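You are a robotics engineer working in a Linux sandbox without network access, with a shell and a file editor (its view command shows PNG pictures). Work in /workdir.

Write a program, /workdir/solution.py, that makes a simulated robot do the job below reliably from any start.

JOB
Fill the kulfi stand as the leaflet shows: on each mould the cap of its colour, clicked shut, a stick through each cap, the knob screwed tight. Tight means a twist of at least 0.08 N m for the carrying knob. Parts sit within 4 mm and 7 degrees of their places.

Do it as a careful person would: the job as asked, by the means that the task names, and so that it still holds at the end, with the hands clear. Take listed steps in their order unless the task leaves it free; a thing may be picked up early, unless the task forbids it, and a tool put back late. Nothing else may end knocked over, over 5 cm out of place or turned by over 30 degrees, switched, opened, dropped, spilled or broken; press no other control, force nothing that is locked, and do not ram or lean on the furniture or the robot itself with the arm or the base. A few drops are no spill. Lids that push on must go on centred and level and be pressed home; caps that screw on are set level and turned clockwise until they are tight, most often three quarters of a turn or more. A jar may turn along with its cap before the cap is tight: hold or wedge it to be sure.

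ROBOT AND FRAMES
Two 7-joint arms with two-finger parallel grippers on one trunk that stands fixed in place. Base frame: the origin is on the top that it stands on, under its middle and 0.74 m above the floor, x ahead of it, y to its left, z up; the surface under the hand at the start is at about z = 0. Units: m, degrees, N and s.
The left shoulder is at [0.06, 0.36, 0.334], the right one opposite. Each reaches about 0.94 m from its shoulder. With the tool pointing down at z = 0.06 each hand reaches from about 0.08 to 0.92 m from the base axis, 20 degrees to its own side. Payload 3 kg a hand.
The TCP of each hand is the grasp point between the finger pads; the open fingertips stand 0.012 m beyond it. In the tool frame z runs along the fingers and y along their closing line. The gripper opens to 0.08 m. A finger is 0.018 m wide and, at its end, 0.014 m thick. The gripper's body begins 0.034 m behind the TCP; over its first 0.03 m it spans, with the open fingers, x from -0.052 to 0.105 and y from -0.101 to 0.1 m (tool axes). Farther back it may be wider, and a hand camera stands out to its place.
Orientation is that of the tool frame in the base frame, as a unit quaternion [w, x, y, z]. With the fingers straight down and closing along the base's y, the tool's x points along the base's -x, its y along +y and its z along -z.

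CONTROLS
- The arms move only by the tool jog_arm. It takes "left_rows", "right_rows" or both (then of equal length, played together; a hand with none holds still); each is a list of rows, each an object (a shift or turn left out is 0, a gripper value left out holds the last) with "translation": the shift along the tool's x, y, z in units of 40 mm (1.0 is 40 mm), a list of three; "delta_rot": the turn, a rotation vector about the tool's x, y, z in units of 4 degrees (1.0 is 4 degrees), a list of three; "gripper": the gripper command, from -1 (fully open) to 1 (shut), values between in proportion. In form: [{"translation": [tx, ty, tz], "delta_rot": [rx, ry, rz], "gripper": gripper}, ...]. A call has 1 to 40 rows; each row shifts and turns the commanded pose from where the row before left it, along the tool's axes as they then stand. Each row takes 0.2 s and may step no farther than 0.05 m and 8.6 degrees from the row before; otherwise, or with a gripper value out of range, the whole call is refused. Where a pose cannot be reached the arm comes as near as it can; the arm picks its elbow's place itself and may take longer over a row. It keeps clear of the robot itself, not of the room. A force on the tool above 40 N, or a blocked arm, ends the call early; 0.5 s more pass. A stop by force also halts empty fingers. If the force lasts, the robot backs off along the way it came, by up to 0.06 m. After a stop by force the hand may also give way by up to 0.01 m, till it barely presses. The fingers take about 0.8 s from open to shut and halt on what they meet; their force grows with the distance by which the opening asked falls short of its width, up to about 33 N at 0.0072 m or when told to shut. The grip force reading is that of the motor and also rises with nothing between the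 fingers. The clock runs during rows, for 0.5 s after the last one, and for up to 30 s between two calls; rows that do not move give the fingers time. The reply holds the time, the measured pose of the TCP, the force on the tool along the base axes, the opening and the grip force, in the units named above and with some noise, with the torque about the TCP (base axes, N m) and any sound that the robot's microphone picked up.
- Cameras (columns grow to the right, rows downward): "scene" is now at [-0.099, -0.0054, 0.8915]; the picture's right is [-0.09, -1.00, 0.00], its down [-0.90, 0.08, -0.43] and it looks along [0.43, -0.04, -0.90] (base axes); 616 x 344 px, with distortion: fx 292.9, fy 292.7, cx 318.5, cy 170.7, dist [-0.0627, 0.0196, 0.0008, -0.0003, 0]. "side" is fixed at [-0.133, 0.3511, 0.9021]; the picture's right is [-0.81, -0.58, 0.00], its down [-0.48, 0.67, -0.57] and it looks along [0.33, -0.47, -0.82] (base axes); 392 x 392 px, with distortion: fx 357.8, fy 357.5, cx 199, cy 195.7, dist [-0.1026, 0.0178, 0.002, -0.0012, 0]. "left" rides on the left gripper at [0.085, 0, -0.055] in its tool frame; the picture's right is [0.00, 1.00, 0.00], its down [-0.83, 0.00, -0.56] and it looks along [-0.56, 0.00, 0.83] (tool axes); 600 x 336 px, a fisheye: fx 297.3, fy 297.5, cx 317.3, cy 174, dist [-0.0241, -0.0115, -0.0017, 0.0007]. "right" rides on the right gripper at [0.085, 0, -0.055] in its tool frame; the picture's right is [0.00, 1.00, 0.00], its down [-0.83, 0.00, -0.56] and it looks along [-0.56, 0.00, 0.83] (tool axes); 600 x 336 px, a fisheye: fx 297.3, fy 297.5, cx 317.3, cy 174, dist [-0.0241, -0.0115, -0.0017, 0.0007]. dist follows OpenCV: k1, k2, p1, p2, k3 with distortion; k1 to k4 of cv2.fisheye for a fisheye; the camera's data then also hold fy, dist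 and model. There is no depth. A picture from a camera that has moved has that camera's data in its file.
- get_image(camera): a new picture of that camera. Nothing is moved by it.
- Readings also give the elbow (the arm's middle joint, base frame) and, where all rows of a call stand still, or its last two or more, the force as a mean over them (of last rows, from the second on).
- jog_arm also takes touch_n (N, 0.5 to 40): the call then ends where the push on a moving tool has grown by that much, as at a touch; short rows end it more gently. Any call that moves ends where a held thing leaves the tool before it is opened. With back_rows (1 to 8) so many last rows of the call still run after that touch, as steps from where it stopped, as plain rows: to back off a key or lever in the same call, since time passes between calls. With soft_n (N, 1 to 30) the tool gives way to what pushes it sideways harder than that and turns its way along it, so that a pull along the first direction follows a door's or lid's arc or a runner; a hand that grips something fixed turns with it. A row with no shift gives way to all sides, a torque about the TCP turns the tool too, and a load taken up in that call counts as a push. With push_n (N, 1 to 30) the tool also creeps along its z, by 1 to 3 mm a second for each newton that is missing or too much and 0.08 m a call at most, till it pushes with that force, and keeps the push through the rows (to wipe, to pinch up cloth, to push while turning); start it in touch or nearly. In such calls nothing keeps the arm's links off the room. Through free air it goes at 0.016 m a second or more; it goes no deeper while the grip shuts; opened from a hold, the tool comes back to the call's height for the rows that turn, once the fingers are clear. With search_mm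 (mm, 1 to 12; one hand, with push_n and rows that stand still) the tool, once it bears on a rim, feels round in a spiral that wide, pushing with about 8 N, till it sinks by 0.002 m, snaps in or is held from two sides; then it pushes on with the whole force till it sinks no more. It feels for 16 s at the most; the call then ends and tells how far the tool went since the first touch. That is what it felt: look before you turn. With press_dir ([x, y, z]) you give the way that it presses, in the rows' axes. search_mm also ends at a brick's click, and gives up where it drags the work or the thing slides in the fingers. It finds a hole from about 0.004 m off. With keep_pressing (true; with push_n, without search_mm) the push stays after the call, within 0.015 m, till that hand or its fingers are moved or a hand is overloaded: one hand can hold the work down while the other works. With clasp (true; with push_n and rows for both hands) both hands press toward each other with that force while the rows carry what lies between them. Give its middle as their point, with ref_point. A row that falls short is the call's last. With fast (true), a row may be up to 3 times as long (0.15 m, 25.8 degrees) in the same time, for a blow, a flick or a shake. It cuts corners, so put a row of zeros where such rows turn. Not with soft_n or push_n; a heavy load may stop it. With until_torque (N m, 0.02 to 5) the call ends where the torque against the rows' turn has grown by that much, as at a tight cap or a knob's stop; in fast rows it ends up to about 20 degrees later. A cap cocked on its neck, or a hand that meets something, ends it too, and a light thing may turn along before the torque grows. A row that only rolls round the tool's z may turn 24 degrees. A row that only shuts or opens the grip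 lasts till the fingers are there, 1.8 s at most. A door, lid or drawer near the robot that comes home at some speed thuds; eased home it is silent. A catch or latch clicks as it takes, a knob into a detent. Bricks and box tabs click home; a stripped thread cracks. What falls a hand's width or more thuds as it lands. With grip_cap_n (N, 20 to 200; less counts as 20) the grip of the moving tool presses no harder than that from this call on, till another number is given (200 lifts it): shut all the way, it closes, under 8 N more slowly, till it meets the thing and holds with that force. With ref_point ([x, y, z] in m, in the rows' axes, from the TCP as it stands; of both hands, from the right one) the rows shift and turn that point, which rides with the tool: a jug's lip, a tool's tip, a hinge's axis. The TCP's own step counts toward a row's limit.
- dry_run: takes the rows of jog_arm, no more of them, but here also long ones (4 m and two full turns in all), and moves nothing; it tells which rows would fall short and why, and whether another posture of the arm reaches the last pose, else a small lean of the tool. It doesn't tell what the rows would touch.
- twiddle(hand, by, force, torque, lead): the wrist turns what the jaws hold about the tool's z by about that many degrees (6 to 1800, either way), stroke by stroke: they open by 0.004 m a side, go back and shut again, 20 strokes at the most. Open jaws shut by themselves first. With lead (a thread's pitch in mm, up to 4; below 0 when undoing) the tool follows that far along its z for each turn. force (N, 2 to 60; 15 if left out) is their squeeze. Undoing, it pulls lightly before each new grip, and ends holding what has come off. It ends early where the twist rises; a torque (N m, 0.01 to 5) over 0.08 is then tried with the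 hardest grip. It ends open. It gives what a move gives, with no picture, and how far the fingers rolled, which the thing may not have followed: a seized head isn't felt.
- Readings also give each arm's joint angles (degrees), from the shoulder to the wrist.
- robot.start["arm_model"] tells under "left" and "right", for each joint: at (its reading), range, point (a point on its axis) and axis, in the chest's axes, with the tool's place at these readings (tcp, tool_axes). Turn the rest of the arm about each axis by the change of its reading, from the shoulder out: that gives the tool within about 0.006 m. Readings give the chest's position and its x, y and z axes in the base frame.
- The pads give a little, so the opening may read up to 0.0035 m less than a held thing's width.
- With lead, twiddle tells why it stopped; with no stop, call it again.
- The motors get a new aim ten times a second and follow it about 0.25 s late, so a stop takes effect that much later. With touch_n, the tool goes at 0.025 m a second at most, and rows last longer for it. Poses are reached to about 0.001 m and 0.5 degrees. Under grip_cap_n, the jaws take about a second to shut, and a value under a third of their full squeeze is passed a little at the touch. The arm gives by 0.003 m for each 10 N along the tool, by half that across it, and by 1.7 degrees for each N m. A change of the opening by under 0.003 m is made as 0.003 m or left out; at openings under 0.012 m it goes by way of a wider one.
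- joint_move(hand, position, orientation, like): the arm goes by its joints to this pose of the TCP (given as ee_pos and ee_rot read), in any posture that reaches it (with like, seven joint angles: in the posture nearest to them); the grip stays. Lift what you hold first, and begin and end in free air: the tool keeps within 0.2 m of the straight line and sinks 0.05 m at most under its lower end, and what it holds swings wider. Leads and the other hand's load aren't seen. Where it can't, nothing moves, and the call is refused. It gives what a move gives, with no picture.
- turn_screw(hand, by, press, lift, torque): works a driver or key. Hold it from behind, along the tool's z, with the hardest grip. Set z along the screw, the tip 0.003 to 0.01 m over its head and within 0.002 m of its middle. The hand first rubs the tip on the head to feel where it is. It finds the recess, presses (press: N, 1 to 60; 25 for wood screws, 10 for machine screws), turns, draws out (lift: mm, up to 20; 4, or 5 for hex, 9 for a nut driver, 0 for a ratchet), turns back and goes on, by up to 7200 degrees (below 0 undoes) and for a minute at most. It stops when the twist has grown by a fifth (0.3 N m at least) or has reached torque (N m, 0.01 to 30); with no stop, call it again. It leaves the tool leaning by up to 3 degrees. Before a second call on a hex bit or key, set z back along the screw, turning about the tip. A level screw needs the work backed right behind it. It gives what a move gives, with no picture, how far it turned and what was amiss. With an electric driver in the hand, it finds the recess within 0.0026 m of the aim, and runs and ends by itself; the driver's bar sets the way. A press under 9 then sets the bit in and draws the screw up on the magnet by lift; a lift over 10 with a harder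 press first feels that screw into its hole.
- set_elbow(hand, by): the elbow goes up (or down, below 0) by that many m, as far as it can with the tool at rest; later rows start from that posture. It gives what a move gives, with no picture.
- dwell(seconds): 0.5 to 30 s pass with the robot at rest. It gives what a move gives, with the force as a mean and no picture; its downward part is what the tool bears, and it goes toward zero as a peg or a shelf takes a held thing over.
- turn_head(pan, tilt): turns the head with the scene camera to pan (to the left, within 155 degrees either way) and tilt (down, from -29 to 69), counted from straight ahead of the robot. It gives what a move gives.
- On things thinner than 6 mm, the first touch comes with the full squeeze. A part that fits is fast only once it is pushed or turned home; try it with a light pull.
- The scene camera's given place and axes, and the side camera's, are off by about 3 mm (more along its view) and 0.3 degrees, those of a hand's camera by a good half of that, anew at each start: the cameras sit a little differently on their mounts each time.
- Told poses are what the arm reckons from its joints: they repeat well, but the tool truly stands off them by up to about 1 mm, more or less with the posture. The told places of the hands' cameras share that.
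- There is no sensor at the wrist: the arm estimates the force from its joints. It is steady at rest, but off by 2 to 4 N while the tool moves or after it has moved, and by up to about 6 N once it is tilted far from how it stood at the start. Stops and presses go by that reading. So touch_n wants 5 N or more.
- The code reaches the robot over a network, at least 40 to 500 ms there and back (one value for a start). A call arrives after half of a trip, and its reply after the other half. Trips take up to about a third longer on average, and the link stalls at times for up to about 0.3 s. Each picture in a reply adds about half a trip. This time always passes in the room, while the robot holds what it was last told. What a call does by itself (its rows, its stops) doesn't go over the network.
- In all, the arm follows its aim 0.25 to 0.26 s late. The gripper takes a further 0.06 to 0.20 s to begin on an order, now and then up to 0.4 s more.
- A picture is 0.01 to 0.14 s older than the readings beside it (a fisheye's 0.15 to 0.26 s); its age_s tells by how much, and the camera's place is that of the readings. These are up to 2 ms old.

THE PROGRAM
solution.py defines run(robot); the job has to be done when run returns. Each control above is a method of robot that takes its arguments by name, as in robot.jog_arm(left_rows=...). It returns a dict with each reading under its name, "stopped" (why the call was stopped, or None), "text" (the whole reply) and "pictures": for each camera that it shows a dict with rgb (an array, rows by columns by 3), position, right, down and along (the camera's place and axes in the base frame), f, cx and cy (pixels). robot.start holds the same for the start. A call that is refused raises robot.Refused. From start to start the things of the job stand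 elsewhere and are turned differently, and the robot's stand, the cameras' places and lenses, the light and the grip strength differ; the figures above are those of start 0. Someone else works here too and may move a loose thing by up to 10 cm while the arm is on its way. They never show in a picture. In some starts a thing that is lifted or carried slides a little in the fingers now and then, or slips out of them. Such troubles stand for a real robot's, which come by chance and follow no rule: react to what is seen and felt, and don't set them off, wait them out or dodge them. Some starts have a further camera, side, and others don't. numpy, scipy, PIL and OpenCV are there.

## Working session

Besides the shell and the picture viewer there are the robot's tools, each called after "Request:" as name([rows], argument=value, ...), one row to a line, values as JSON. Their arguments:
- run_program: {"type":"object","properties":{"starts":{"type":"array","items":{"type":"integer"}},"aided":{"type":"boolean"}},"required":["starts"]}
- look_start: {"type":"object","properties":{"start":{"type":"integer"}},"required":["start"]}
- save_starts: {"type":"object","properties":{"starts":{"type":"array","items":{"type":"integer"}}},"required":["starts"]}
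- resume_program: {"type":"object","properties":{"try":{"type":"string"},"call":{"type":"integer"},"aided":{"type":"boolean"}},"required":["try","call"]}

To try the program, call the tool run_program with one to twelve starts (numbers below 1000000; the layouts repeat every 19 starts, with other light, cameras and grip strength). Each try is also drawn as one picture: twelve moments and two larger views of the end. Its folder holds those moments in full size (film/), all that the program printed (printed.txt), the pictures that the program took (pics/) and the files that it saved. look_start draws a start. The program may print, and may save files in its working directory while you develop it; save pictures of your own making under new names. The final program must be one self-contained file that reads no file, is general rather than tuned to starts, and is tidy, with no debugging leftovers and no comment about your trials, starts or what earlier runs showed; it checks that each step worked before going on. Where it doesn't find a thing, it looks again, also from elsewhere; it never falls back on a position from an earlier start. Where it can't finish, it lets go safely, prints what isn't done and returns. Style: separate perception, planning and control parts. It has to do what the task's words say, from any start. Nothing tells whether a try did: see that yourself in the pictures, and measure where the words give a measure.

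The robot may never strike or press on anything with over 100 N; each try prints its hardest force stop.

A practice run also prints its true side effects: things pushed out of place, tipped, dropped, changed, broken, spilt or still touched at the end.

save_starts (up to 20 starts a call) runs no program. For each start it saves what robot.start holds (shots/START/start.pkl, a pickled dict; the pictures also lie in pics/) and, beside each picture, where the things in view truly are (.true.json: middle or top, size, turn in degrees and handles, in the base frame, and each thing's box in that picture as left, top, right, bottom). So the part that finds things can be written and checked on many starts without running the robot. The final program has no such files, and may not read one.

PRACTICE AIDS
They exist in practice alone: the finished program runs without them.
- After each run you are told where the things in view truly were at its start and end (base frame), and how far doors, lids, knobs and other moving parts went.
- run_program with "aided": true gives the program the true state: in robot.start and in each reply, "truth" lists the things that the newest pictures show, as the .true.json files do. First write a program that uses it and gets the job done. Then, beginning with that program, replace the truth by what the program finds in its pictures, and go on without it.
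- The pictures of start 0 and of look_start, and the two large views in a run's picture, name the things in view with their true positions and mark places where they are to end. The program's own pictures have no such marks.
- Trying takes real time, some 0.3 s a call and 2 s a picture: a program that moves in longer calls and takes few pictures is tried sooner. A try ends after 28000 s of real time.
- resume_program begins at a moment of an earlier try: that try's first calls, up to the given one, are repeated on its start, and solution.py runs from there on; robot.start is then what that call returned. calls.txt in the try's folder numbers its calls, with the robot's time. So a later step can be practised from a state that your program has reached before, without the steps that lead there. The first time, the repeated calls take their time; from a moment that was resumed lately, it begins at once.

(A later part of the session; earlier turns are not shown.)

```bash
cd /workdir; cat src/b_vision.py
```

```text
def unit(v):
    return v / np.maximum(np.linalg.norm(v, axis=-1, keepdims=True), 1e-12)


@dataclass
class Body:
    """A shape at a place: its foot and the direction of its axis."""
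    shape: Shape
    foot: np.ndarray
    axis: np.ndarray

    def at(self, height):
        return self.foot + height * self.axis

    def moved(self, motion):
        rot, shift = motion
        return Body(self.shape, rot @ self.foot + shift, rot @ self.axis)

    def contains(self, points, skin=0.0004):
        """Whether the points lie inside the solid by more than the skin."""
        rel = points - self.foot
        height = rel @ self.axis
        radius = np.sqrt(np.maximum((rel ** 2).sum(-1) - height ** 2, 0.0))
        heights, radii = zip(*self.shape.outline)
        hollow = (height > self.shape.bore[0]) & (radius < self.shape.bore[1] + skin)
        return ((height > heights[0] + skin) & (height < heights[-1] - skin)
                & (radius < np.interp(height, heights, radii) - skin) & ~hollow)

    def contour(self, eye, spacing):
        """Points on the body's edges as seen from the eye, and the edges' directions there."""
        rel = eye - self.foot
        eye_height = rel @ self.axis
        sideways = rel - eye_height * self.axis
        front = unit(sideways + 1e-9)
        side = np.cross(self.axis, front)
        points, tangents = [], []
        for height, radius in self.shape.circles:
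            count = int(np.clip(2 * np.pi * radius / spacing, 10, 120))
            angle = np.linspace(0, 2 * np.pi, count, endpoint=False)[:, None]
            points.append(self.at(height) + radius * (np.cos(angle) * front + np.sin(angle) * side))
            tangents.append(np.cos(angle) * side - np.sin(angle) * front)
        for i in self.shape.flanks:
            (low, low_radius), (high, high_radius) = self.shape.outline[i:i + 2]
            slope = (high_radius - low_radius) / (high - low)
            cos = (low_radius + slope * (eye_height - low)) / max(np.linalg.norm(sideways), 1e-6)
            if abs(cos) >= 1:
                continue
            for sin in (-np.sqrt(1 - cos ** 2), np.sqrt(1 - cos ** 2)):
                out = cos * front + sin * side
                start, end = self.at(low) + low_radius * out, self.at(high) + high_radius * out
                seen_length = np.linalg.norm(np.cross(end - start, unit(eye - (start + end) / 2)))
                count = max(int(seen_length / spacing), 1)
                points.append(start + (end - start) * ((np.arange(count) + 0.5) / count)[:, None])
                tangents.append(np.tile(unit(end - start), (count, 1)))
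        return np.vstack(points), np.vstack(tangents)


# ======================================================================================
# Perception: pictures, edges, and the fitting of bodies to them
# ======================================================================================

CAMERA_MOUNT = np.array([0.085, 0.0, -0.055])
CAMERA_AXES = np.array([[0.0, 1.0, 0.0], [-0.8269, 0.0, -0.5624], [-0.5624, 0.0, 0.8269]])
# One finger's corners (x, y beyond the pad's face, z) and the straight edges of its pad, tool axes.
FINGER_CORNERS = np.array([[x, y, z] for x in (-0.0105, 0.0105) for y, z in
                           ((0.0, 0.012), (0.0145, 0.012), (0.0, -0.007), (0.034, -0.022), (0.012, -0.034),
                            (0.034, -0.034))])
PAD_EDGES = np.array([[(0.0088, 0.002, 0.01035), (0.0088, 0.00862, 0.01035)],
                      [(0.0088, 0.00962, 0.00885), (0.0088, 0.00962, -0.00419)],
                      [(0.0068, 0.00761, -0.00569), (-0.0068, 0.00761, -0.00569)],
                      [(-0.0088, 0.002, -0.00467), (-0.0088, 0.00762, -0.00467)]])
STILL = (np.eye(3), np.zeros(3))
TRIALS = np.random.default_rng(0).standard_normal((1200, 6))


class View:
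    """A picture of a hand camera, with the place it was taken from."""

    def __init__(self, picture, tcp, opening, mount):
        self.rgb = np.asarray(picture["rgb"], np.float32)
        self.axes = np.array([picture["right"], picture["down"], picture["along"]], float)
        self.focal = np.array([picture["f"], picture["fy"]], float)
        self.centre = np.array([picture["cx"], picture["cy"]], float)
        self.distortion = np.array(picture["dist"], float)
        self.tcp = np.array(tcp, float)
        self.tool = self.axes.T @ CAMERA_AXES
        self.eye = self.tcp + self.tool @ mount
        self.opening = opening
        smooth = cv2.GaussianBlur(self.rgb, (0, 0), 0.7)
        self.gradient = [cv2.Scharr(smooth, cv2.CV_32F, dx, 1 - dx) / 32 for dx in (1, 0)]
        grain = np.median(np.linalg.norm(self.gradient[0], axis=2))
        self.faint = 1.2 + 1.5 * grain
        self.free = self._free_pixels()

    def _free_pixels(self):
        """Where the picture shows the room: inside the lens's circle and beside the fingers."""
        free = np.zeros(self.rgb.shape[:2], np.uint8)
        cv2.circle(free, tuple(int(c) for c in self.centre), int(self.focal[0]), 1, -1)
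        free[:2], free[-2:], free[:, :2], free[:, -2:] = 0, 0, 0, 0
        for side in (-1, 1):
            corners = (FINGER_CORNERS + [0, self.opening / 2, 0]) * [1, side, 1]
            outline = self.project(self.tcp + corners @ self.tool.T)
            cv2.fillConvexPoly(free, cv2.convexHull(np.round(outline).astype(np.int32)), 0)
        return free.astype(bool)

    def project(self, points):
        local = (points - self.eye) @ self.axes.T
        off_axis = np.hypot(local[..., 0], local[..., 1]) + 1e-12
        angle = np.arctan2(off_axis, local[..., 2])
        bent = angle * np.polyval([*self.distortion[::-1], 1.0], np.minimum(angle, 1.3) ** 2)
        return local[..., :2] * (bent / off_axis)[..., None] * self.focal + self.centre

    def rays(self, pixels):
        flat = (pixels - self.centre) / self.focal
        bent = np.linalg.norm(flat, axis=-1) + 1e-12
        angle = bent
        for _ in range(4):
            angle = bent / np.polyval([*self.distortion[::-1], 1.0], angle ** 2)
        return np.concatenate([flat * (np.sin(angle) / bent)[..., None], np.cos(angle)[..., None]], -1) @ self.axes

    def on_plane(self, pixels, height):
        rays = self.rays(pixels)
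        return self.eye + rays * ((height - self.eye[2]) / np.minimum(rays[..., 2], -1e-3))[..., None]

    def shows(self, points, bodies=()):
        """Which of the points are in the picture and hidden neither by a finger nor by a body."""
        column, row = np.round(self.project(points)).astype(int).T
        seen = self.free[np.clip(row, 0, self.free.shape[0] - 1), np.clip(column, 0, self.free.shape[1] - 1)]
        towards = unit(self.eye - points)
        for body in bodies:
            reach = np.hypot(body.shape.height / 2, body.shape.radius)
            middle = body.at(body.shape.height / 2) - points
            along = (middle * towards).sum(1)
            near = seen & (along > -reach) & (np.linalg.norm(np.cross(middle, towards), axis=1) < reach)
            if near.any():
                steps = np.maximum(along[near, None] + np.arange(-reach, reach, 0.0012), 0.0)
                seen[near] = ~body.contains(points[near, None] + steps[..., None] * towards[near, None]).any(1)
        return seen

    def sample(self, image, pixels):
        pixels = pixels.astype(np.float32)
        return cv2.remap(image, pixels[..., 0], pixels[..., 1], cv2.INTER_LINEAR)

    def tint(self, points):
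        """The colour at the points against the fingers' grey: two log ratios of its channels, and its lightness."""
        fingers = np.array([[0.0088, side * (self.opening / 2 + 0.012), z]
                            for side in (-1, 1) for z in (-0.002, 0.002, 0.005, 0.008)])
        colour, grey = (np.median(self.sample(self.rgb, self.project(p)[None])[0], 0)
                        for p in (points, self.tcp + fingers @ self.tool.T))
        red, green, blue = np.log((colour + 5) / (grey + 5))
        return np.array([red - green, (red + green) / 2 - blue, (red + green + blue) / 3])

    def edges_across(self, pixels, normals, reach, keep=6):
        """The offsets (px) along each normal at which an edge crosses it, and how clear each is (0 to 1)."""
        offsets = np.arange(-reach - 1, reach + 1.01, 0.5)
        along = normals[:, ::-1] * [1, -1]
        line = pixels[:, None] + offsets[:, None] * normals[:, None]
        gx, gy = (sum(self.sample(g, line + k * along[:, None]) for k in (-1, 0, 1)) / 3 for g in self.gradient)
        across = np.linalg.norm(gx * normals[:, None, :1] + gy * normals[:, None, 1:], axis=2)
        lengthwise = np.linalg.norm(gx * along[:, None, :1] + gy * along[:, None, 1:], axis=2)
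        smooth = across[:, :-2] + 2 * across[:, 1:-1] + across[:, 2:]
        before, here, after = smooth[:, :-2], smooth[:, 1:-1], smooth[:, 2:]
        strength = np.maximum(across - 1.5 * lengthwise, 0)[:, 2:-2] * ((here > before) & (here >= after))
        place = offsets[2:-2] + 0.25 * (before - after) / np.minimum(before - 2 * here + after, -1e-6)
        best = np.argsort(-strength, axis=1)[:, :keep]
        strength = np.take_along_axis(strength, best, 1)
        return np.take_along_axis(place, best, 1), strength ** 2 / (strength ** 2 + self.faint ** 2)


def visible_contour(view, bodies, others=()):
    """The edge points of the bodies that the view shows, with the edges' directions."""
    spacing = 3.5 * np.linalg.norm(bodies[0].at(bodies[0].shape.height / 2) - view.eye) / view.focal[0]
    points, tangents = (np.vstack(part) for part in zip(*(body.contour(view.eye, spacing) for body in bodies)))
    seen = view.shows(points, [*bodies, *others])
    return points[seen], tangents[seen]


def image_normals(view, points, tangents):
    pixels = view.project(points)
    along = unit(view.project(points + 1e-5 * tangents) - pixels)
    return pixels, along[:, ::-1] * [1, -1]


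def fit_motion(view, contour, pivot, frame, spread, reach):
    """The rigid motion that lays a contour onto the picture's edges, and the share of it that they bear out.

    contour(motion) gives points and directions. spread tells how far the motion is expected to go: three
    shifts along the frame's axes (m) and three turns about them through the pivot (degrees). The search
    begins reach pixels wide and narrows down.
    """
    scale = np.r_[spread[:3], np.radians(spread[3:])]
    state, motion, support = np.zeros(6), STILL, 0.0
    widths = [w for w in (3.0, 1.6, 0.9) if w <= reach / 3.5] + [0.6, 0.6]
    for width in widths:
        points, tangents = contour(motion)
        if len(points) < 12:
            return motion, 0.0
        pixels, normals = image_normals(view, points, tangents)
        pull = np.stack([((view.project(points + 1e-5 * axis) - pixels) * normals).sum(1) / 1e-5
                         for axis in np.eye(3)], 1)
        lever = points - (motion[0] @ pivot + motion[1])
        jacobian = np.hstack([pull @ frame, np.cross(lever, pull) @ frame]) * scale
        offsets, clarity = view.edges_across(pixels, normals, reach)
        weight = 60.0 / len(points)
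        step = np.zeros(6)
        if width > 0.6:
            stiffness = jacobian.T @ jacobian / len(points) / (0.4 * reach) ** 2 + np.eye(6) / 1.5 ** 2
            trials = np.vstack([step, TRIALS @ np.linalg.cholesky(np.linalg.inv(stiffness)).T * (scale > 0)])
            miss = ((trials @ jacobian.T)[..., None] - offsets).astype(np.float32) / width
            score = (clarity * np.maximum(1 - miss ** 2 / 6, 0) ** 3).max(2).sum(1)
            step = trials[np.argmax(weight * score - 0.5 * ((state + trials) ** 2).sum(1))]
        for _ in range(4):
            miss = offsets - (jacobian @ step)[:, None]
            match = clarity * np.exp(-0.5 * (miss / width) ** 2)
            miss = np.take_along_axis(miss, match.argmax(1)[:, None], 1)[:, 0]
            trust = match.max(1) * weight / width ** 2
            step = step + np.linalg.solve(jacobian.T @ (jacobian * trust[:, None]) + np.eye(6),
                                          jacobian.T @ (trust * miss) - state - step)
        state = state + step
        rot = Rotation.from_rotvec(frame @ (state * scale)[3:]).as_matrix()
        motion = rot, pivot + frame @ (state * scale)[:3] - rot @ pivot
        support, reach = match.max(1).mean(), max(2.5 * width, 2.0)
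    return motion, support


def fit_bodies(view, bodies, spread, reach, others=(), pivot=None, frame=np.eye(3)):
    """Fits bodies that move as one; gives their motion and the share of their contour that is borne out."""
    def contour(motion):
        return visible_contour(view, [body.moved(motion) for body in bodies], others)

    return fit_motion(view, contour, bodies[0].foot if pivot is None else pivot, frame, np.array(spread), reach)


def find_mount(view):
    """Where the camera truly sits in the tool's axes, from where the finger pads show; and the fit's support."""
    share = np.linspace(0, 1, 10)[:, None, None]
    pad = (PAD_EDGES[:, 0] + share * (PAD_EDGES[:, 1] - PAD_EDGES[:, 0])).reshape(-1, 3) + [0, view.opening / 2, 0]
    along = np.tile(unit(PAD_EDGES[:, 1] - PAD_EDGES[:, 0]), (10, 1))
    points = view.tcp + np.vstack([pad, pad * [1, -1, 1]]) @ view.tool.T
    tangents = np.vstack([along, along * [1, -1, 1]]) @ view.tool.T
    (_, shift), support = fit_motion(view, lambda motion: (points + motion[1], tangents), view.tcp, view.tool,
                                     np.array([0.002, 0.002, 0.002, 0, 0, 0]), 20)
    return (view.eye - shift - view.tcp) @ view.tool, support
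```

```bash
cd /workdir; cat src/c_scene.py
```

```text
# ======================================================================================
# Perception: finding the stand and the parts, and keeping track of them
# ======================================================================================

CELL = 0.002
LEAST_SCORE = 0.27
LEAST_SUPPORT = 0.27
GRID = np.stack(np.meshgrid(np.arange(0.04, 0.58, CELL), np.arange(-0.72, 0.72, CELL), indexing="ij"), -1)


def upright(shape, place, height=0.0):
    return Body(shape, np.array([place[0], place[1], height]), UP)


def heading(angle):
    return np.stack([np.cos(np.radians(angle)), np.sin(np.radians(angle))], -1)


def circle(centre, radius, count=16):
    return centre + radius * np.c_[heading(np.arange(count) * 360 / count), np.zeros(count)]


def grid_in(view, height):
    """Where the grid's cells show in the view at this height, and how much the view counts for each."""
    points = np.concatenate([GRID, np.full(GRID.shape[:2] + (1,), height)], -1)
    pixels = view.project(points)
    steepness = unit(view.eye - points)[..., 2]
    return pixels, ((view.sample(view.free.astype(np.float32), pixels) > 0.99) * steepness ** 4).astype(np.float32)


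def edges_on_grid(view, height, directions):
    """For each direction, how clearly the view shows a level edge across it in each cell; and the cells' weights."""
    pixels, weight = grid_in(view, height)
    flat = view.sample(cv2.GaussianBlur(view.rgb, (0, 0), 0.8), pixels)
    gx, gy = (cv2.Scharr(flat, cv2.CV_32F, dy, 1 - dy) / 32 for dy in (0, 1))
    xx, xy, yy = (gx * gx).sum(2), (gx * gy).sum(2), (gy * gy).sum(2)
    edges = []
    for cos, sin in directions.astype(np.float32):
        across = np.maximum(xx * cos * cos + 2 * xy * cos * sin + yy * sin * sin, 0)
        edge = np.maximum(np.sqrt(across) - 1.5 * np.sqrt(np.maximum(xx + yy - across, 0)), 0) ** 2
        edges.append(np.float32(edge / (edge + (1.5 * view.faint) ** 2)))
    return np.array(edges), weight


def rim_votes(views, height, radius):
    """For each cell of the grid, how well the views bear out a level circle round it (0 to 1)."""
    votes, weights = np.zeros((2, *GRID.shape[:2]), np.float32)
    directions = heading(np.arange(0, 180, 12))
    for view in views:
        edges, weight = edges_on_grid(view, height, directions)
        own = np.zeros((*GRID.shape[:2], 2), np.float32)
        for edge, (cos, sin) in zip(edges, directions):
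            for step in (radius / CELL, -radius / CELL):
                shift = np.array([[1, 0, step * sin], [0, 1, step * cos]])
                own += cv2.warpAffine(np.dstack([weight * edge, weight]), shift, edge.shape[::-1]) / 30
        votes += cv2.dilate(own[..., 0], np.ones((3, 3)))
        weights += own[..., 1]
    return votes / (weights + 0.2)


def stick_votes(views):
    """For each cell of the grid, how well the views bear out a thin, yellowish, upright rod on it (0 to 1)."""
    votes, weights = np.zeros((2, *GRID.shape[:2]), np.float32)
    for view in views:
        yellow = cv2.GaussianBlur(view.rgb @ np.float32([1, 1, -2]), (0, 0), 1.0)
        ridge = cv2.morphologyEx(yellow, cv2.MORPH_TOPHAT, cv2.getStructuringElement(cv2.MORPH_ELLIPSE, (17, 17)))
        ridge = ridge ** 2 / (ridge ** 2 + 20 ** 2)
        for height in np.linspace(0.05, 0.135, 6):
            pixels, weight = grid_in(view, height)
            votes += weight * view.sample(ridge, pixels) / 6
            weights += weight / 6
    return votes / (weights + 0.2)


def peaks(votes, least, apart, count):
    """The best places on the grid, with their votes."""
    votes, found = cv2.GaussianBlur(votes, (0, 0), 0.8), []
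    while len(found) < count and votes.max() > least:
        place = GRID[np.unravel_index(votes.argmax(), votes.shape)]
        found.append((place, float(votes.max())))
        votes = votes * (np.linalg.norm(GRID - place, axis=2) > apart)
    return found


@dataclass
class Stand:
    """The kulfi stand: its centre on the table, and the direction from there to the yellow mould's ring."""
    centre: np.ndarray
    angle: float

    def bearing(self, colour):
        return self.angle + 72 * COLOURS.index(colour)

    def place(self, colour):
        """The middle of that colour's ring; for any other colour, the post."""
        return self.centre + RING_CIRCLE * heading(self.bearing(colour)) if colour in COLOURS else self.centre

    def bodies(self):
        return ([upright(DISC, self.centre), upright(POST, self.centre)]
                + [upright(shape, self.place(colour)) for colour in COLOURS for shape in (RING, CUP)])

    def moved(self, motion):
        rot, shift = motion
        return Stand(rot[:2, :2] @ self.centre + shift[:2], self.angle + np.degrees(np.arctan2(rot[1, 0], rot[0, 0])))


@dataclass
class Tray:
    centre: np.ndarray
    angle: float

    def beyond_rim(self, points):
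        """How far outside the rim the points are, seen from above; below zero inside it."""
        local = (points[..., :2] - self.centre) @ heading(self.angle + np.array([0, 90])).T
        return (np.abs(local) - TRAY_SIZE / 2).max(-1)


@dataclass(eq=False)
class Part:
    """A part that is still to be fitted, where it was last seen."""
    kind: Kind
    colour: str
    body: Body

    def bodies(self):
        return [self.body] + [Body(HOLDER, self.body.foot, UP)] * (self.kind is STICKS)


def find_stand(views):
    """The stand, with the ring nearest to the robot taken for the front one; None if the views don't show it."""
    discs = peaks(rim_votes(views, DISC.height, DISC.radius) * (GRID[..., 0] > 0.15), 0.45, 0.1, 1)
    if not discs:
        return None
    centre, angles = discs[0][0], np.arange(144.0, 216.0)
    cells = np.round((centre + RING_CIRCLE * heading(angles[:, None] + 72 * np.arange(5)) - GRID[0, 0]) / CELL)
    rims = [(RING.height, RING.radius)] + [(kind.seat + kind.rim[0], kind.rim[1]) for kind in (MOULDS, CAPS)]
    votes = cv2.GaussianBlur(np.max([rim_votes(views, *rim) for rim in rims], 0), (0, 0), 1.5)
    return Stand(centre, angles[cv2.remap(votes, *np.float32(cells.T[::-1]), cv2.INTER_LINEAR).sum(0).argmax()])


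def find_trays(views):
    """The two trays, or those of them that the views show."""
    seen = [edges_on_grid(view, TRAY_RIM, np.eye(2)) for view in views]
    edges = sum(edge * weight for edge, weight in seen) / (sum(weight for _, weight in seen) + 0.1)
    edges, angles = [cv2.blur(edge, (3, 3)) for edge in edges], np.arange(-24.0, 24.1, 1.5)
    middle, votes = int(TRAY_SIZE.max() / CELL * 0.75), []
    for angle in angles:
        axes, vote = heading(angle + np.array([0, 90])), 0
        for i, edge in enumerate(edges):
            sides = (np.array([-0.5, 0.5])[:, None, None] * TRAY_SIZE[i] * axes[i]
                     + np.linspace(-0.45, 0.45, 100)[:, None] * TRAY_SIZE[1 - i] * axes[1 - i])
            kernel = np.zeros((2 * middle + 1, 2 * middle + 1), np.float32)
            np.add.at(kernel, tuple(np.round(sides.reshape(-1, 2) / CELL).astype(int).T + middle), 1 / 400)
            vote = vote + cv2.filter2D(edge, -1, kernel, borderType=cv2.BORDER_CONSTANT)
        votes.append(vote)
    best = np.argmax(votes, 0)
    return [Tray(place, angles[best[tuple(np.round((place - GRID[0, 0]) / CELL).astype(int))]])
            for place, _ in peaks(np.max(votes, 0), 0.3, TRAY_SIZE.min(), 2)]


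def patch_of(kind, body):
    """Points at which a part shows its colour."""
    if kind is STICKS:
        return body.at(np.linspace(0.05, 0.13, 9)[:, None])
    return circle(body.at(kind.patch[0]), kind.patch[1])


def colour_likeness(view, kind, points):
    """How like each of the kind's colours the view is at the points (0 to 1)."""
    *tint, lightness = view.tint(points)
    tints = np.array(list(kind.tints.values()))
    depth = np.linalg.norm(tints, axis=1)
    miss = np.linalg.norm(tints - tint, axis=1) / (0.09 + 0.27 * depth)
    off = np.maximum(kind.lightness[0] - 0.7 * depth - lightness, lightness - kind.lightness[1]).clip(0) / 0.2
    return np.exp(-0.5 * (miss ** 2 + off ** 2))


def find_parts(views, kind, colours, known):
    """The upright parts of a kind and of these colours that the views show, beside the known bodies."""
    votes = rim_votes(views, TRAY_FLOOR - 0.001 + kind.rim[0], kind.rim[1])
    if kind is STICKS:
        votes = np.sqrt(votes * stick_votes(views))
    votes = votes * (GRID[..., 0] < 0.53)
    for body in known:
        votes = votes * (np.linalg.norm(GRID - body.foot[:2], axis=2) > body.shape.radius + kind.rim[1] - 0.005)
    bodies, scores = [], []
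    for place, vote in peaks(votes, 0.3, 1.5 * kind.rim[1], 20):
        bodies.append(upright(kind.shape, place, TRAY_FLOOR))
        patch = patch_of(kind, bodies[-1])
        weights = np.array([view.shows(patch, known).all() * unit(view.eye - patch[0])[2] ** 4 for view in views])
        likeness = np.array([colour_likeness(view, kind, patch) for view in views])
        likeness = np.exp(weights @ np.log(likeness + 0.05) / (weights.sum() + 1e-6)) * (weights.sum() > 0.1)
        scores.append(vote * likeness[[list(kind.tints).index(colour) for colour in colours]])
    scores = np.reshape(scores, (len(bodies), len(colours)))
    return [Part(kind, colours[j], bodies[i]) for i, j in zip(*linear_sum_assignment(-scores))
            if scores[i, j] > LEAST_SCORE]


class Scene:
    """Where the stand and the loose parts were last seen, and what is on the stand."""

    def __init__(self):
        self.stand = None
        self.trays = []
        self.loose = []
        self.fitted = []   # the steps whose parts are on the stand
        self.vacated = []  # the parts that were taken, as they stood

    def standing(self, shape, place):
        """A body of the shape that stands at the place, on a tray or on the table."""
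        return upright(shape, place, TRAY_FLOOR * any(tray.beyond_rim(place) < 0 for tray in self.trays))

    def home(self, kind, colour):
        return upright(kind.shape, self.stand.place(colour), kind.seat)

    def assembly(self):
        return self.stand.bodies() + [self.home(*step) for step in self.fitted] if self.stand else []

    def loose_bodies(self, without=None):
        return [body for part in self.loose if part is not without for body in part.bodies()]

    def candidates(self, kind, colour):
        return [part for part in self.loose if part.kind is kind and (kind is STICKS or part.colour == colour)]

    def free_places(self, kind):
        """Where a part of the kind can be stood: where one was taken from and nothing has come since."""
        return [part.body.foot for part in self.vacated if (part.kind is STICKS) == (kind is STICKS)
                and all(np.linalg.norm((body.foot - part.body.foot)[:2]) > body.shape.radius + kind.shape.radius + 0.008
                        for body in self.assembly() + self.loose_bodies())]

    def take_survey(self, views):
        """Finds the stand and all loose parts anew."""
        stand = find_stand(views)
        if stand and self.stand:
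            stand.angle += 72 * round((self.stand.angle - stand.angle) / 72)
        self.stand, self.trays, self.loose = stand or self.stand, max(find_trays(views), self.trays, key=len), []
        for kind in (CAPS, MOULDS, STICKS, KNOBS):
            colours = [colour if colour in kind.tints else next(iter(kind.tints))
                       for step_kind, colour in STEPS if step_kind is kind and (kind, colour) not in self.fitted]
            if colours:
                self.loose += find_parts(views, kind, colours, self.assembly() + self.loose_bodies())
        for part in self.loose:
            part.body = self.standing(part.kind.shape, part.body.foot)

    def track_part(self, view, part):
        """Sharpens a loose part's place; tells whether it is still there."""
        others = self.assembly() + self.loose_bodies(without=part)
        motion, support = fit_bodies(view, part.bodies(), [0.003, 0.003, 0.0, 0, 0, 0], 10, others)
        body = part.body.moved(motion)
        likeness = colour_likeness(view, part.kind, patch_of(part.kind, body))
        if support < LEAST_SUPPORT or likeness[list(part.kind.tints).index(part.colour)] < 0.25:
            return False
        part.body = body
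        return True

    def track_stand(self, view, held=()):
        """Sharpens the stand's place; tells whether it is still there."""
        motion, support = fit_bodies(view, self.assembly(), [0.003, 0.003, 0, 0, 0, 3.0], 10,
                                     [*held, *self.loose_bodies()])
        if support >= LEAST_SUPPORT:
            self.stand = self.stand.moved(motion)
        return support >= LEAST_SUPPORT

    def locate(self, view, body, held=()):
        """Where a body of the assembly truly is, and the fit's support."""
        others = [other for other in self.assembly()
                  if other.shape is not body.shape or np.linalg.norm(other.foot - body.foot) > 0.01]
        motion, support = fit_bodies(view, [body], [0.001, 0.001, 0, 0, 0, 0], 6, [*held, *others])
        return body.moved(motion), support


def stick_tip(view, body):
    """A ray to the lower end of a held stick, where its colour ends; None if it shows no end near the expected one."""
    front = unit(np.cross(view.tool[:, 1], body.axis))
    front *= np.sign(front @ (view.eye - body.foot))
    line = body.at(np.arange(0.09, -0.09, -0.0005)[:, None]) + STICK.radius * front
    colours = np.log(view.sample(view.rgb, view.project(line)[None])[0] + 8)
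    change = colours - np.median(colours[:90], 0)
    shade = change.mean(1)
    unlike = np.hypot(np.linalg.norm(change - shade[:, None], axis=1) / 0.13, shade / 0.33)
    end = np.cumsum(1 - np.minimum(unlike, 2)).argmax()
    return unit(line[end] - view.eye) if 90 < end < len(line) - 20 else None


def track_held_stick(view, body):
    """As track_held, for a stick: its sides give its lean across the picture, and its two ends the rest."""
    tcp, tool = view.tcp, view.tool
    motion, support = fit_bodies(view, [replace(body, shape=STICK_SIDES)], [0, 0.0004, 0, 0.5, 0, 0], 8, [], tcp, tool)
    body = body.moved(motion)
    top = Body(STICK_TOP, body.at(STICK.height), body.axis)
    motion, top_support = fit_bodies(view, [top], [0, 0.0002, 0.003, 0, 0, 0], 16, frame=tool)
    if top_support > 0.4:
        body = body.moved(motion)
    ray = stick_tip(view, body)
    if support < LEAST_SUPPORT or ray is None:
        return None
    pivot = body.at((tcp - body.foot) @ body.axis)
    length = np.linalg.norm(pivot - body.foot)
    eye = view.eye - STICK.radius * tool[:, 0]
    nearest = eye + ray * ((pivot - eye) @ ray)
    foot = nearest + ray * np.sqrt(max(length ** 2 - ((nearest - pivot) ** 2).sum(), 0))
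    return Body(STICK, foot, unit(pivot - foot))


def track_held(view, body):
    """Where a part now sits between the fingers, having been where body says; None if it can't be made out."""
    if body.shape is STICK:
        return track_held_stick(view, body)
    fits = [fit_bodies(view, [body], [slide, 0.0004, slide, 0.2, turn, 0], reach, pivot=view.tcp, frame=view.tool)
            for slide, turn, reach in ((0.001, 0.7, 8), (0.004, 5.0, 30))]
    motion, support = fits[1] if fits[1][1] > fits[0][1] + 0.04 else fits[0]
    return body.moved(motion) if support >= LEAST_SUPPORT else None
```

```bash
cd /workdir; cat src/d_planning.py
```

```text
# ======================================================================================
# Planning: tool poses, the arms' kinematics, clearances, and the choice of a way
# ======================================================================================
# A pose is [x, y, z, yaw, pitch]: at yaw 0 and pitch 0 the fingers point down and the hand's camera is on
# the robot's side; pitch tips the fingers towards the camera's side.

TRAVEL_HEIGHT = 0.31  # of the TCP, where a hand begins and ends a move by the joints
HOVER_HEIGHT = 0.22   # of the TCP, where an empty hand is clear of all things
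CARRY_HEIGHT = 0.185  # of a carried part's foot
CLOSE_OVER = 0.04     # how far over its grasp a hand halts for a close look
LIMIT_MARGIN = 4.0
STRETCHED_ELBOW = 33.0
WIDEST_SWING = 120.0
BERTH = 0.018
PARKED = np.array([0.0, -25.0, -70.0, 118.0, 0.0, 85.0, -45.0])
HEAD_POLE = (np.array([0.04, 0.0, 0.0]), np.array([-0.1, 0.0, 0.9]), 0.07)


def turns_about(axis, angles):
    cross = np.cross(np.eye(3), axis)
    angles = np.radians(angles)[..., None, None]
    return np.eye(3) + np.sin(angles) * cross + (1 - np.cos(angles)) * (cross @ cross)


def tool_axes(poses):
    return turns_about(UP, poses[..., 3]) @ np.diag([-1.0, 1.0, -1.0]) @ turns_about([0, 1.0, 0], poses[..., 4])


def pose_of(position, axes):
    return np.r_[position, np.degrees([np.arctan2(-axes[0, 1], axes[1, 1]), np.arctan2(axes[2, 0], -axes[2, 2])])]


def wrap(angle):
    return (angle + 180.0) % 360.0 - 180.0


def at_height(poses, height):
    raised = np.array(poses, float)
    raised[..., 2] = height
    return raised


def lifted(poses, by):
    return at_height(poses, np.asarray(poses)[..., 2] + by)


def way_up(poses, sidestep, height):
    """The corners of the way from a grasp up to the height: straight, or with a step aside close over the grasp."""
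    if not sidestep.any():
        return [at_height(poses, height)]
    aside = lifted(poses, CLOSE_OVER) + np.r_[sidestep, 0, 0, 0]
    return [lifted(poses, CLOSE_OVER), aside, at_height(aside, height)]


def distance_to_segment(points, start, end):
    span = end - start
    share = np.clip(((points - start) * span).sum(-1) / (span ** 2).sum(-1), 0, 1)
    return np.linalg.norm(points - start - share[..., None] * span, axis=-1)


def hand_underside(opening):
    """Points on the lower faces of fingers, gripper body and camera, in the tool's axes."""
    def patch(x0, x1, y0, y1, z0, z1):
        x, y = np.meshgrid(np.linspace(x0, x1, 2 + int((x1 - x0) / 0.009)),
                           np.linspace(y0, y1, 2 + int((y1 - y0) / 0.009)))
        return np.stack([x, y, z0 + (z1 - z0) * (y - y0) / (y1 - y0)], -1).reshape(-1, 3)

    pad = opening / 2
    finger = np.vstack([patch(-0.009, 0.009, pad, pad + 0.014, 0.012, 0.012),
                        patch(-0.01, 0.01, pad + 0.014, pad + 0.034, -0.002, -0.022)])
    return np.vstack([finger, finger * [1, -1, 1], patch(-0.031, 0.031, -0.101, 0.101, -0.034, -0.034),
                      patch(-0.052, -0.036, -0.03, 0.03, -0.034, -0.034),
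                      patch(0.04, 0.105, -0.035, 0.035, -0.034, -0.034)])


class Space:
    """What stands in the arms' way: the room, and the things of the job as upright columns (x, y, radius, top)."""

    def __init__(self, bodies=(), stand=None, trays=()):
        self.trays = trays
        self.columns = [(*body.at(body.shape.height / 2)[:2],
                         body.shape.radius + body.shape.height / 2 * np.hypot(*body.axis[:2]),
                         max(body.foot[2], body.at(body.shape.height)[2]) + body.shape.radius * np.hypot(*body.axis[:2]))
                        for body in bodies]
        self.rack_edge = 0.48 if stand is None else max(0.48, stand.centre[1] + 0.55)

    def room_gap(self, points):
        """How far points are from the table, the leaning leaflet, the wall, and the rack on the wall to the left."""
        x, y, z = np.moveaxis(points, -1, 0)
        leaflet = np.maximum((0.55 + 0.55 * z - x) * 0.87, z - 0.27)
        rack = np.maximum.reduce([0.41 - x, self.rack_edge - y, 0.28 - z])
        return np.minimum.reduce([z, leaflet, 0.76 - x, rack])

    def column_gap(self, points):
        gap = np.full(points.shape[:-1], 1.0)
        lowest = points[..., 2].min(initial=1.0)
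        for x, y, radius, top in self.columns:
            if top > lowest - 0.12:
                beside = np.hypot(points[..., 0] - x, points[..., 1] - y) - radius
                gap = np.minimum(gap, np.maximum(beside, points[..., 2] - top))
        return gap

    def hand_gap(self, poses, opening):
        """How much room the hand has at each pose, and on its way straight down to it."""
        points = poses[:, None, :3] + hand_underside(opening) @ tool_axes(poses).transpose(0, 2, 1)
        rims = [np.maximum(np.abs(tray.beyond_rim(points)) - 0.004, points[..., 2] - TRAY_RIM) for tray in self.trays]
        return np.minimum.reduce([self.column_gap(points), self.room_gap(points + 0.01 * UP), *rims]).min(1)


class Arm:
    """One arm's kinematics, for many postures (joint angles) at once."""

    HAND_CORNERS = np.array([[x, y, z] for z in (-0.04, -0.09) for x, y in
                             ((0.0, -0.085), (0.0, 0.085), (-0.035, 0.0), (0.088, 0.0))] + [[0.0, 0.0, 0.0]])
    NATURAL = np.array([[-100, 100], [-45, 50], [-100, 100], [70, 165], [-150, 150], [-10, 110], [-45, -45]])

    def __init__(self, model, chest):
        self.reference = np.array(model["at"], float)
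        self.limits = np.array(model["range"], float)
        self.limits[[0, 2]] = self.limits[[0, 2]].clip(-WIDEST_SWING, WIDEST_SWING)
        self.limits[3, 0] = STRETCHED_ELBOW
        self.pivots = np.array(model["point"]) + chest
        self.axes = unit(np.array(model["axis"], float))
        self.tcp = np.array(model["tcp"]) + chest
        self.tool = np.array(model["tool_axes"], float).T
        self.base = self.pivots[0]
        self.neighbours = [HEAD_POLE]

    def frames(self, postures):
        """The joints' pivots and axes, the TCP and the tool's axes."""
        rot, shift = np.tile(np.eye(3), (len(postures), 1, 1)), np.zeros((len(postures), 3))
        pivots, axes = [], []
        for pivot, axis, angle in zip(self.pivots, self.axes, (postures - self.reference).T):
            pivots.append(rot @ pivot + shift)
            axes.append(rot @ axis)
            rot = rot @ turns_about(axis, angle)
            shift = pivots[-1] - rot @ pivot
        return np.stack(pivots, 1), np.stack(axes, 1), rot @ self.tcp + shift, rot @ self.tool

    def reach(self, postures, poses, steps, any_yaw=False):
        """Moves to the poses by least joint motion, as the robot does; gives the postures and what they miss by."""
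        wanted = tool_axes(poses)
        for step in range(steps + 1):
            pivots, axes, tcp, tool = self.frames(postures)
            turn = np.cross(tool, wanted, axis=1)
            error = np.hstack([poses[:, :3] - tcp, turn[..., 2] if any_yaw else turn.sum(2) / 2])
            if step == steps:
                upside_down = (tool[..., 2] * wanted[..., 2]).sum(1) < 0
                return postures, np.abs(error).max(1) + upside_down
            jacobian = np.concatenate([np.cross(axes, tcp[:, None] - pivots), axes], 2)
            gram = jacobian.transpose(0, 2, 1) @ jacobian + 2e-5 * np.eye(6)
            change = np.degrees(jacobian @ np.linalg.solve(gram, error[..., None]))[..., 0]
            postures = postures + change / np.maximum(np.abs(change).max(1, keepdims=True) / 20, 1)

    def way(self, start, end, count):
        """Poses from start to end (left out: the start), bent round the arm's base."""
        def polar(poses):
            flat = poses[..., :2] - self.base[:2]
            return np.concatenate([np.linalg.norm(flat, axis=-1)[..., None],
                                   np.arctan2(flat[..., 1:], flat[..., :1]), poses[..., 2:]], -1)

        share = np.linspace(0, 1, count + 1)[1:].reshape(-1, *[1] * np.ndim(start))
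        way = polar(start) + share * (polar(end) - polar(start))
        way[..., :2] = self.base[:2] + way[..., :1] * np.stack([np.cos(way[..., 1]), np.sin(way[..., 1])], -1)
        return way

    def at_ease(self, poses):
        """The poses, pushed a little away from either arm's base where near it, and drawn in where far out."""
        eased = np.array(poses, float)
        for base, far in ((self.base[:2], 0.66), (self.base[:2] * [1, -1], np.inf)):
            radius = np.linalg.norm(poses[..., :2] - base, axis=-1, keepdims=True)
            eased[..., :2] += unit(poses[..., :2] - base) * np.clip(np.clip(radius, 0.34, far) - radius, -0.1, 0.07)
        return eased

    def spheres(self, postures):
        """Spheres that fill the hand, and those that fill the forearm; and the upper arm's capsules."""
        pivots, axes, tcp, tool = self.frames(postures)
        shoulder, elbow, wrist = (pivots[:, [i]] for i in (0, 3, 5))
        hand = tcp[:, None] + self.HAND_CORNERS @ tool.transpose(0, 2, 1)
        links = np.concatenate([elbow, (elbow + wrist) / 2, (elbow + 3 * wrist) / 4, wrist, wrist + 0.06 * axes[:, [5]],
                                wrist - 0.06 * axes[:, [5]], (tcp - 0.18 * tool[..., 2])[:, None]], 1)
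        across = 0.065 * axes[:, [1]]
        capsules = [(shoulder * [1, 1, 0], shoulder, 0.075), (shoulder - across, shoulder + across, 0.065),
                    (shoulder, elbow, 0.07)]
        return hand, links, capsules

    def capsules(self, posture):
        """The whole arm in one posture as capsules (start, end, radius), with the berth that the other arm gives it."""
        hand, links, capsules = self.spheres(posture[None])
        capsules += [(links[0, 0], links[0, 3], 0.08), (links[0, 3], hand[0, -1], 0.11)]
        return [(start, end, radius + BERTH) for start, end, radius in capsules]

    def clearance(self, postures, space):
        """How far hand and forearm stay from the rest of the robot and the room, and the forearm from the things."""
        hand, links, own = self.spheres(postures)
        gaps = [np.minimum(space.room_gap(links), space.column_gap(links)) - 0.062, space.room_gap(hand[:, 4:8]) - 0.02]
        for start, end, radius in own + self.neighbours:
            gaps.append(distance_to_segment(hand, start, end) - radius - 0.022)
        for start, end, radius in own[:2] + self.neighbours:
            gaps.append(distance_to_segment(links, start, end) - radius - 0.058)
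        return np.concatenate(gaps, 1).min(1)

    def strain(self, postures, space):
        """A cost that grows near the joints' limits and where clearance is short; infinite beyond."""
        gap = self.clearance(postures, space)
        slack = np.minimum(postures - self.limits[:, 0], self.limits[:, 1] - postures).min(1) - LIMIT_MARGIN
        return np.where((gap > 0) & (slack > 0), np.exp(-gap.clip(0) / 0.015) + np.exp(-slack.clip(0) / 5), np.inf)

    def follow(self, postures, corners, space):
        """Plays ways from corner to corner (each an array of poses); gives the last postures and the worst strains."""
        postures, worst = postures.copy(), np.zeros(len(postures))
        for start, end in zip(corners, corners[1:]):
            span = np.abs(end - start).max(0, initial=0) / [0.04, 0.04, 0.04, 15.0, 15.0]
            for poses in self.way(start, end, int(span.max()) + 2):
                live = np.isfinite(worst)
                postures[live], miss = self.reach(postures[live], poses[live], 3)
                strain = np.maximum(worst[live], self.strain(postures[live], space))
                worst[live] = np.where(miss < 0.002, strain, np.inf)
        return postures, worst

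    def postures_at(self, poses):
        """A spread of postures for each of the poses, which share their position; and which pose each is for."""
        seeds = np.random.default_rng(1).uniform(*self.NATURAL.T, (240, 7))
        seeds[:120, [2, 4]] *= 0.3
        tipped = np.repeat(poses[:1], len(seeds), 0)
        tipped[:, 3:] = poses[np.arange(len(seeds)) % len(poses), 3:]
        seeds, miss = self.reach(seeds, tipped, 25, any_yaw=True)
        seeds = seeds[(miss < 0.05) & (seeds[:, 3] > 25)]
        seeds = seeds[np.argsort(np.abs(seeds[:, [2, 4]]).sum(1))]
        seeds = seeds[np.sort(np.unique(np.round(seeds[:, [0, 2, 4]] / 22), axis=0, return_index=True)[1])][:60]
        index = np.tile(np.arange(len(poses)), len(seeds))
        postures = np.repeat(seeds, len(poses), 0)
        _, axes, _, tool = self.frames(postures)
        wanted = tool_axes(poses[index])[..., 1]
        roll = np.arctan2((np.cross(tool[..., 1], wanted) * axes[:, 6]).sum(1), (tool[..., 1] * wanted).sum(1))
        middle = self.limits[6].mean()
        postures[:, 6] = middle + wrap(postures[:, 6] + np.degrees(roll) - middle)
        postures, miss = self.reach(postures, poses[index], 8)
        return postures[miss < 0.001], index[miss < 0.001]


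def awkwardness(postures):
    """A small cost for an elbow or a wrist that is swung aside."""
    return (postures[:, 2] / 100) ** 2 + (postures[:, 4] / 200) ** 2


@dataclass
class Plan:
    """How one hand gets to a pose: the posture to travel to, and what that and all that follows costs."""
    hand: str
    pose: np.ndarray
    sidestep: np.ndarray
    posture: np.ndarray
    cost: float


def plan_carries(arm, postures, starts, ends, costs, space):
    """For each start, the best of the end poses (each kept at the start's pitch) to go over to and sink to.

    Gives those poses, with the yaw unwrapped the way the hand is to turn, and the ways' costs.
    """
    each = 2 * len(ends)
    postures, starts = np.repeat(postures, each, 0), np.repeat(starts, each, 0)
    goals = np.tile(np.repeat(ends, 2, 0), (len(starts) // each, 1))
    turn = wrap(goals[:, 3] - starts[:, 3])
    turn[1::2] -= 360 * np.sign(turn[1::2] + 1e-9)
    goals[:, 3] = starts[:, 3] + turn
    over = at_height(goals, starts[:, 2])
    total = np.tile(np.repeat(costs, 2), len(starts) // each) + np.abs(turn) / 500
    live = np.abs(turn) < 290
    total[~live] = np.inf
    postures, across = arm.follow(postures[live], [starts[live], over[live]], space)
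    postures, down = arm.follow(postures, [over[live], goals[live]], space)
    total[live] += across + down + awkwardness(postures)
    best = total.reshape(-1, each).argmin(1) + np.arange(0, len(total), each)
    return goals[best], total[best]


def plan_approach(hand, arm, poses, costs, sidestep, space, onward):
    """The best plan for coming down to one of the poses; None if there is none.

    onward(postures, poses) gives the cost of what is to follow from there.
    """
    postures, index = arm.postures_at(poses)
    cost = costs[index] + awkwardness(postures) + arm.strain(postures, space)
    keep = np.argsort(cost)[:min(700, np.isfinite(cost).sum())]
    postures, poses, cost = postures[keep], poses[index[keep]], cost[keep]
    corners = [poses, *way_up(poses, sidestep, HOVER_HEIGHT)]
    entries, strain = arm.follow(postures, corners + [arm.at_ease(at_height(corners[-1], TRAVEL_HEIGHT))], space)
    cost = cost + strain
    keep = np.argsort(cost)[:min(300, np.isfinite(cost).sum())]
    if len(keep):
        cost[keep] += onward(postures[keep], poses[keep])
    for i in sorted(keep, key=cost.__getitem__)[:5]:
        if cost[i] < np.inf and plan_travel(arm, PARKED, entries[i], space):
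            return Plan(hand, poses[i], sidestep, entries[i], cost[i])
    return None


def plan_travel(arm, start, goal, space):
    """Postures, a short hop apart, that take an arm from start to goal high above the work; None if there are none."""
    def drawn_in(posture):
        swing = np.clip(posture[0] + 0.8 * posture[2], -80, 60)
        return np.r_[max(swing, 0), -58, min(swing, 0), 146, 0, 88, posture[6]]

    def room(postures):
        hand = arm.spheres(postures)[0]
        return np.minimum.reduce([hand[..., 2].min(1) - 0.215, space.room_gap(hand).min(1) - 0.03,
                                  arm.clearance(postures, space)])

    least, random = min(0.0, room(np.array([start, goal])).min() - 0.002), np.random.default_rng(2)
    anchors = np.array([start, goal, drawn_in(start), drawn_in(goal)])
    for stops, count in ((0, 1), (1, 300), (2, 1500)):
        between = random.dirichlet([0.4] * 4, (count, stops)) @ anchors + random.normal(0, 8, (count, stops, 7))
        between = np.clip(between, arm.limits[:, 0] + 8, arm.limits[:, 1] - 8)
        routes = np.concatenate([np.tile(start, (count, 1, 1)), between, np.tile(goal, (count, 1, 1))], 1)
        for leg in range(stops + 1):
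            way = np.linspace(routes[:, leg], routes[:, leg + 1], 25)
            routes = routes[room(way.reshape(-1, 7)).reshape(way.shape[:2]).min(0) > least]
        if len(routes):
            lengths = np.linalg.norm(np.diff(routes, axis=1) * [1, 1, 1, 1, 0.5, 0.5, 0.2], axis=2).sum(1)
            return short_hops(arm, routes[lengths.argmin()])
    return None


def short_hops(arm, route):
    """Divides a route of postures so that on each hop the tool keeps near a straight line."""
    hops = []
    for first, last in zip(route, route[1:]):
        tcp = arm.frames(np.linspace(first, last, 25))[2]
        bow = distance_to_segment(tcp, tcp[0], tcp[-1] + 1e-6).max()
        sag = min(tcp[0, 2], tcp[-1, 2]) - tcp[:, 2].min()
        hops += list(np.linspace(first, last, int(np.sqrt(max(bow / 0.12, sag / 0.03))) + 2)[1:])
    return hops


def pose_for(grip, foot, yaw):
    """The pose at which a part (grip: where it is in the tool's axes) stands upright with its foot at that point."""
    pose = np.array([0.0, 0.0, 0.0, yaw, np.degrees(np.arctan2(grip.axis[0], -grip.axis[2]))])
    pose[:3] = foot - tool_axes(pose) @ grip.foot
    return pose


def grasp_poses(kind, body, yaws, pitch):
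    """Poses that take an upright part; a tipped hand holds it higher, for its fingers' corners to clear the floor."""
    point = body.at(kind.grasp + 0.009 * abs(np.sin(np.radians(pitch))))
    return np.array([[*point, yaw, pitch] for yaw in yaws])


@dataclass
class Aim:
    """Where a part's foot is to go, the hand's yaws that may put it there, and a cost for each."""
    foot: np.ndarray
    yaws: np.ndarray
    costs: np.ndarray

    def poses(self, kind, grip, space):
        """The poses that have the held part there with room for the hand to let go, and their costs."""
        poses = np.array([pose_for(grip, self.foot, wrap(yaw)) for yaw in self.yaws])
        roomy = space.hand_gap(poses, kind.opening) > 0.002
        return poses[roomy], self.costs[roomy]


def aim_at_rest(foot):
    return Aim(foot, np.arange(0.0, 360.0, 36.0), np.zeros(10))


def aim_at_home(kind, colour, scene):
    """At a ring the hand keeps its camera outside, where the post is not in its way."""
    foot = scene.home(kind, colour).foot
    if kind is KNOBS:
        return aim_at_rest(foot)
    aside = np.array([0.0, -12.0, 12.0] + [-45.0, 45.0] * (kind is STICKS))
    return Aim(foot, scene.stand.bearing(colour) + 180 + aside, np.sqrt(np.abs(aside) / 130))


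def carry_height(kind):
    """Where the TCP is when a held part clears all that stands on the table."""
    return CARRY_HEIGHT + kind.grasp


def sidesteps_for(arm, body, space):
    """No step aside; and for a part near an arm's base, where it is cramped, also a step away from that."""
    base = min(arm.base[:2], arm.base[:2] * [1, -1], key=lambda base: np.linalg.norm(body.foot[:2] - base))
    step = 0.07 * unit(body.foot[:2] - base)
    swept = np.vstack([circle(body.foot + np.r_[share * step, CLOSE_OVER], body.shape.radius) for share in (0.5, 1)])
    if np.linalg.norm(body.foot[:2] - base) < 0.32 and space.column_gap(swept).min() > 0.005:
        return [np.zeros(2), step]
    return [np.zeros(2)]


def plan_pick(arms, space, kind, body, aim, bias):
    """The best plan for taking a part so that it can be brought to the aim; None if there is none.

    bias(hand, pitch) gives a cost to begin with.
    """
    options = [(bias(hand, pitch) + abs(pitch) / 10 + 0.7 * sidestep.any(), hand, pitch, sidestep)
               for hand in arms for pitch in (0.0, -14.0, 14.0, -26.0, 26.0, -38.0, 38.0)
               for sidestep in sidesteps_for(arms[hand], body, space)]
    best = None
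    for extra, hand, pitch, sidestep in sorted(options, key=lambda option: option[0]):
        if best and best.cost < extra + 1.2:
            break
        arm, poses = arms[hand], grasp_poses(kind, body, np.arange(-180.0, 180.0, 15.0), pitch)
        passed = [poses] + [lifted(poses, CLOSE_OVER) + np.r_[share * sidestep, 0, 0, 0] for share in (0.3, 0.6, 1)]
        gaps, axes = np.min([space.hand_gap(each, kind.opening) for each in passed], 0), tool_axes(poses[0])
        ends, costs = aim.poses(kind, body.moved((axes.T, -axes.T @ poses[0, :3])), space)
        if not len(ends) or gaps.max() < 0.004:
            continue

        def onward(postures, starts):
            corners = [starts, *way_up(starts, sidestep, carry_height(kind))]
            postures, lift = arm.follow(postures, corners, space)
            return lift + plan_carries(arm, postures, corners[-1], ends, costs, space)[1]

        roomy = gaps >= 0.004
        plan = plan_approach(hand, arm, poses[roomy], extra + 2 * np.exp(-gaps[roomy] / 0.008), sidestep, space, onward)
        if plan and (best is None or plan.cost < best.cost):
            best = plan
    return best


def plan_view(arm, place, space):
    """A posture with the hand at the place and its camera looking about straight down; None if there is none."""
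    poses = np.array([[*place, yaw, 29.0] for yaw in (0.0, -20.0, 20.0)])
    postures, index = arm.postures_at(poses)
    cost = arm.strain(postures, space) + awkwardness(postures) + (index > 0) if len(index) else [np.inf]
    return postures[np.argmin(cost)] if np.isfinite(cost).any() else None
```

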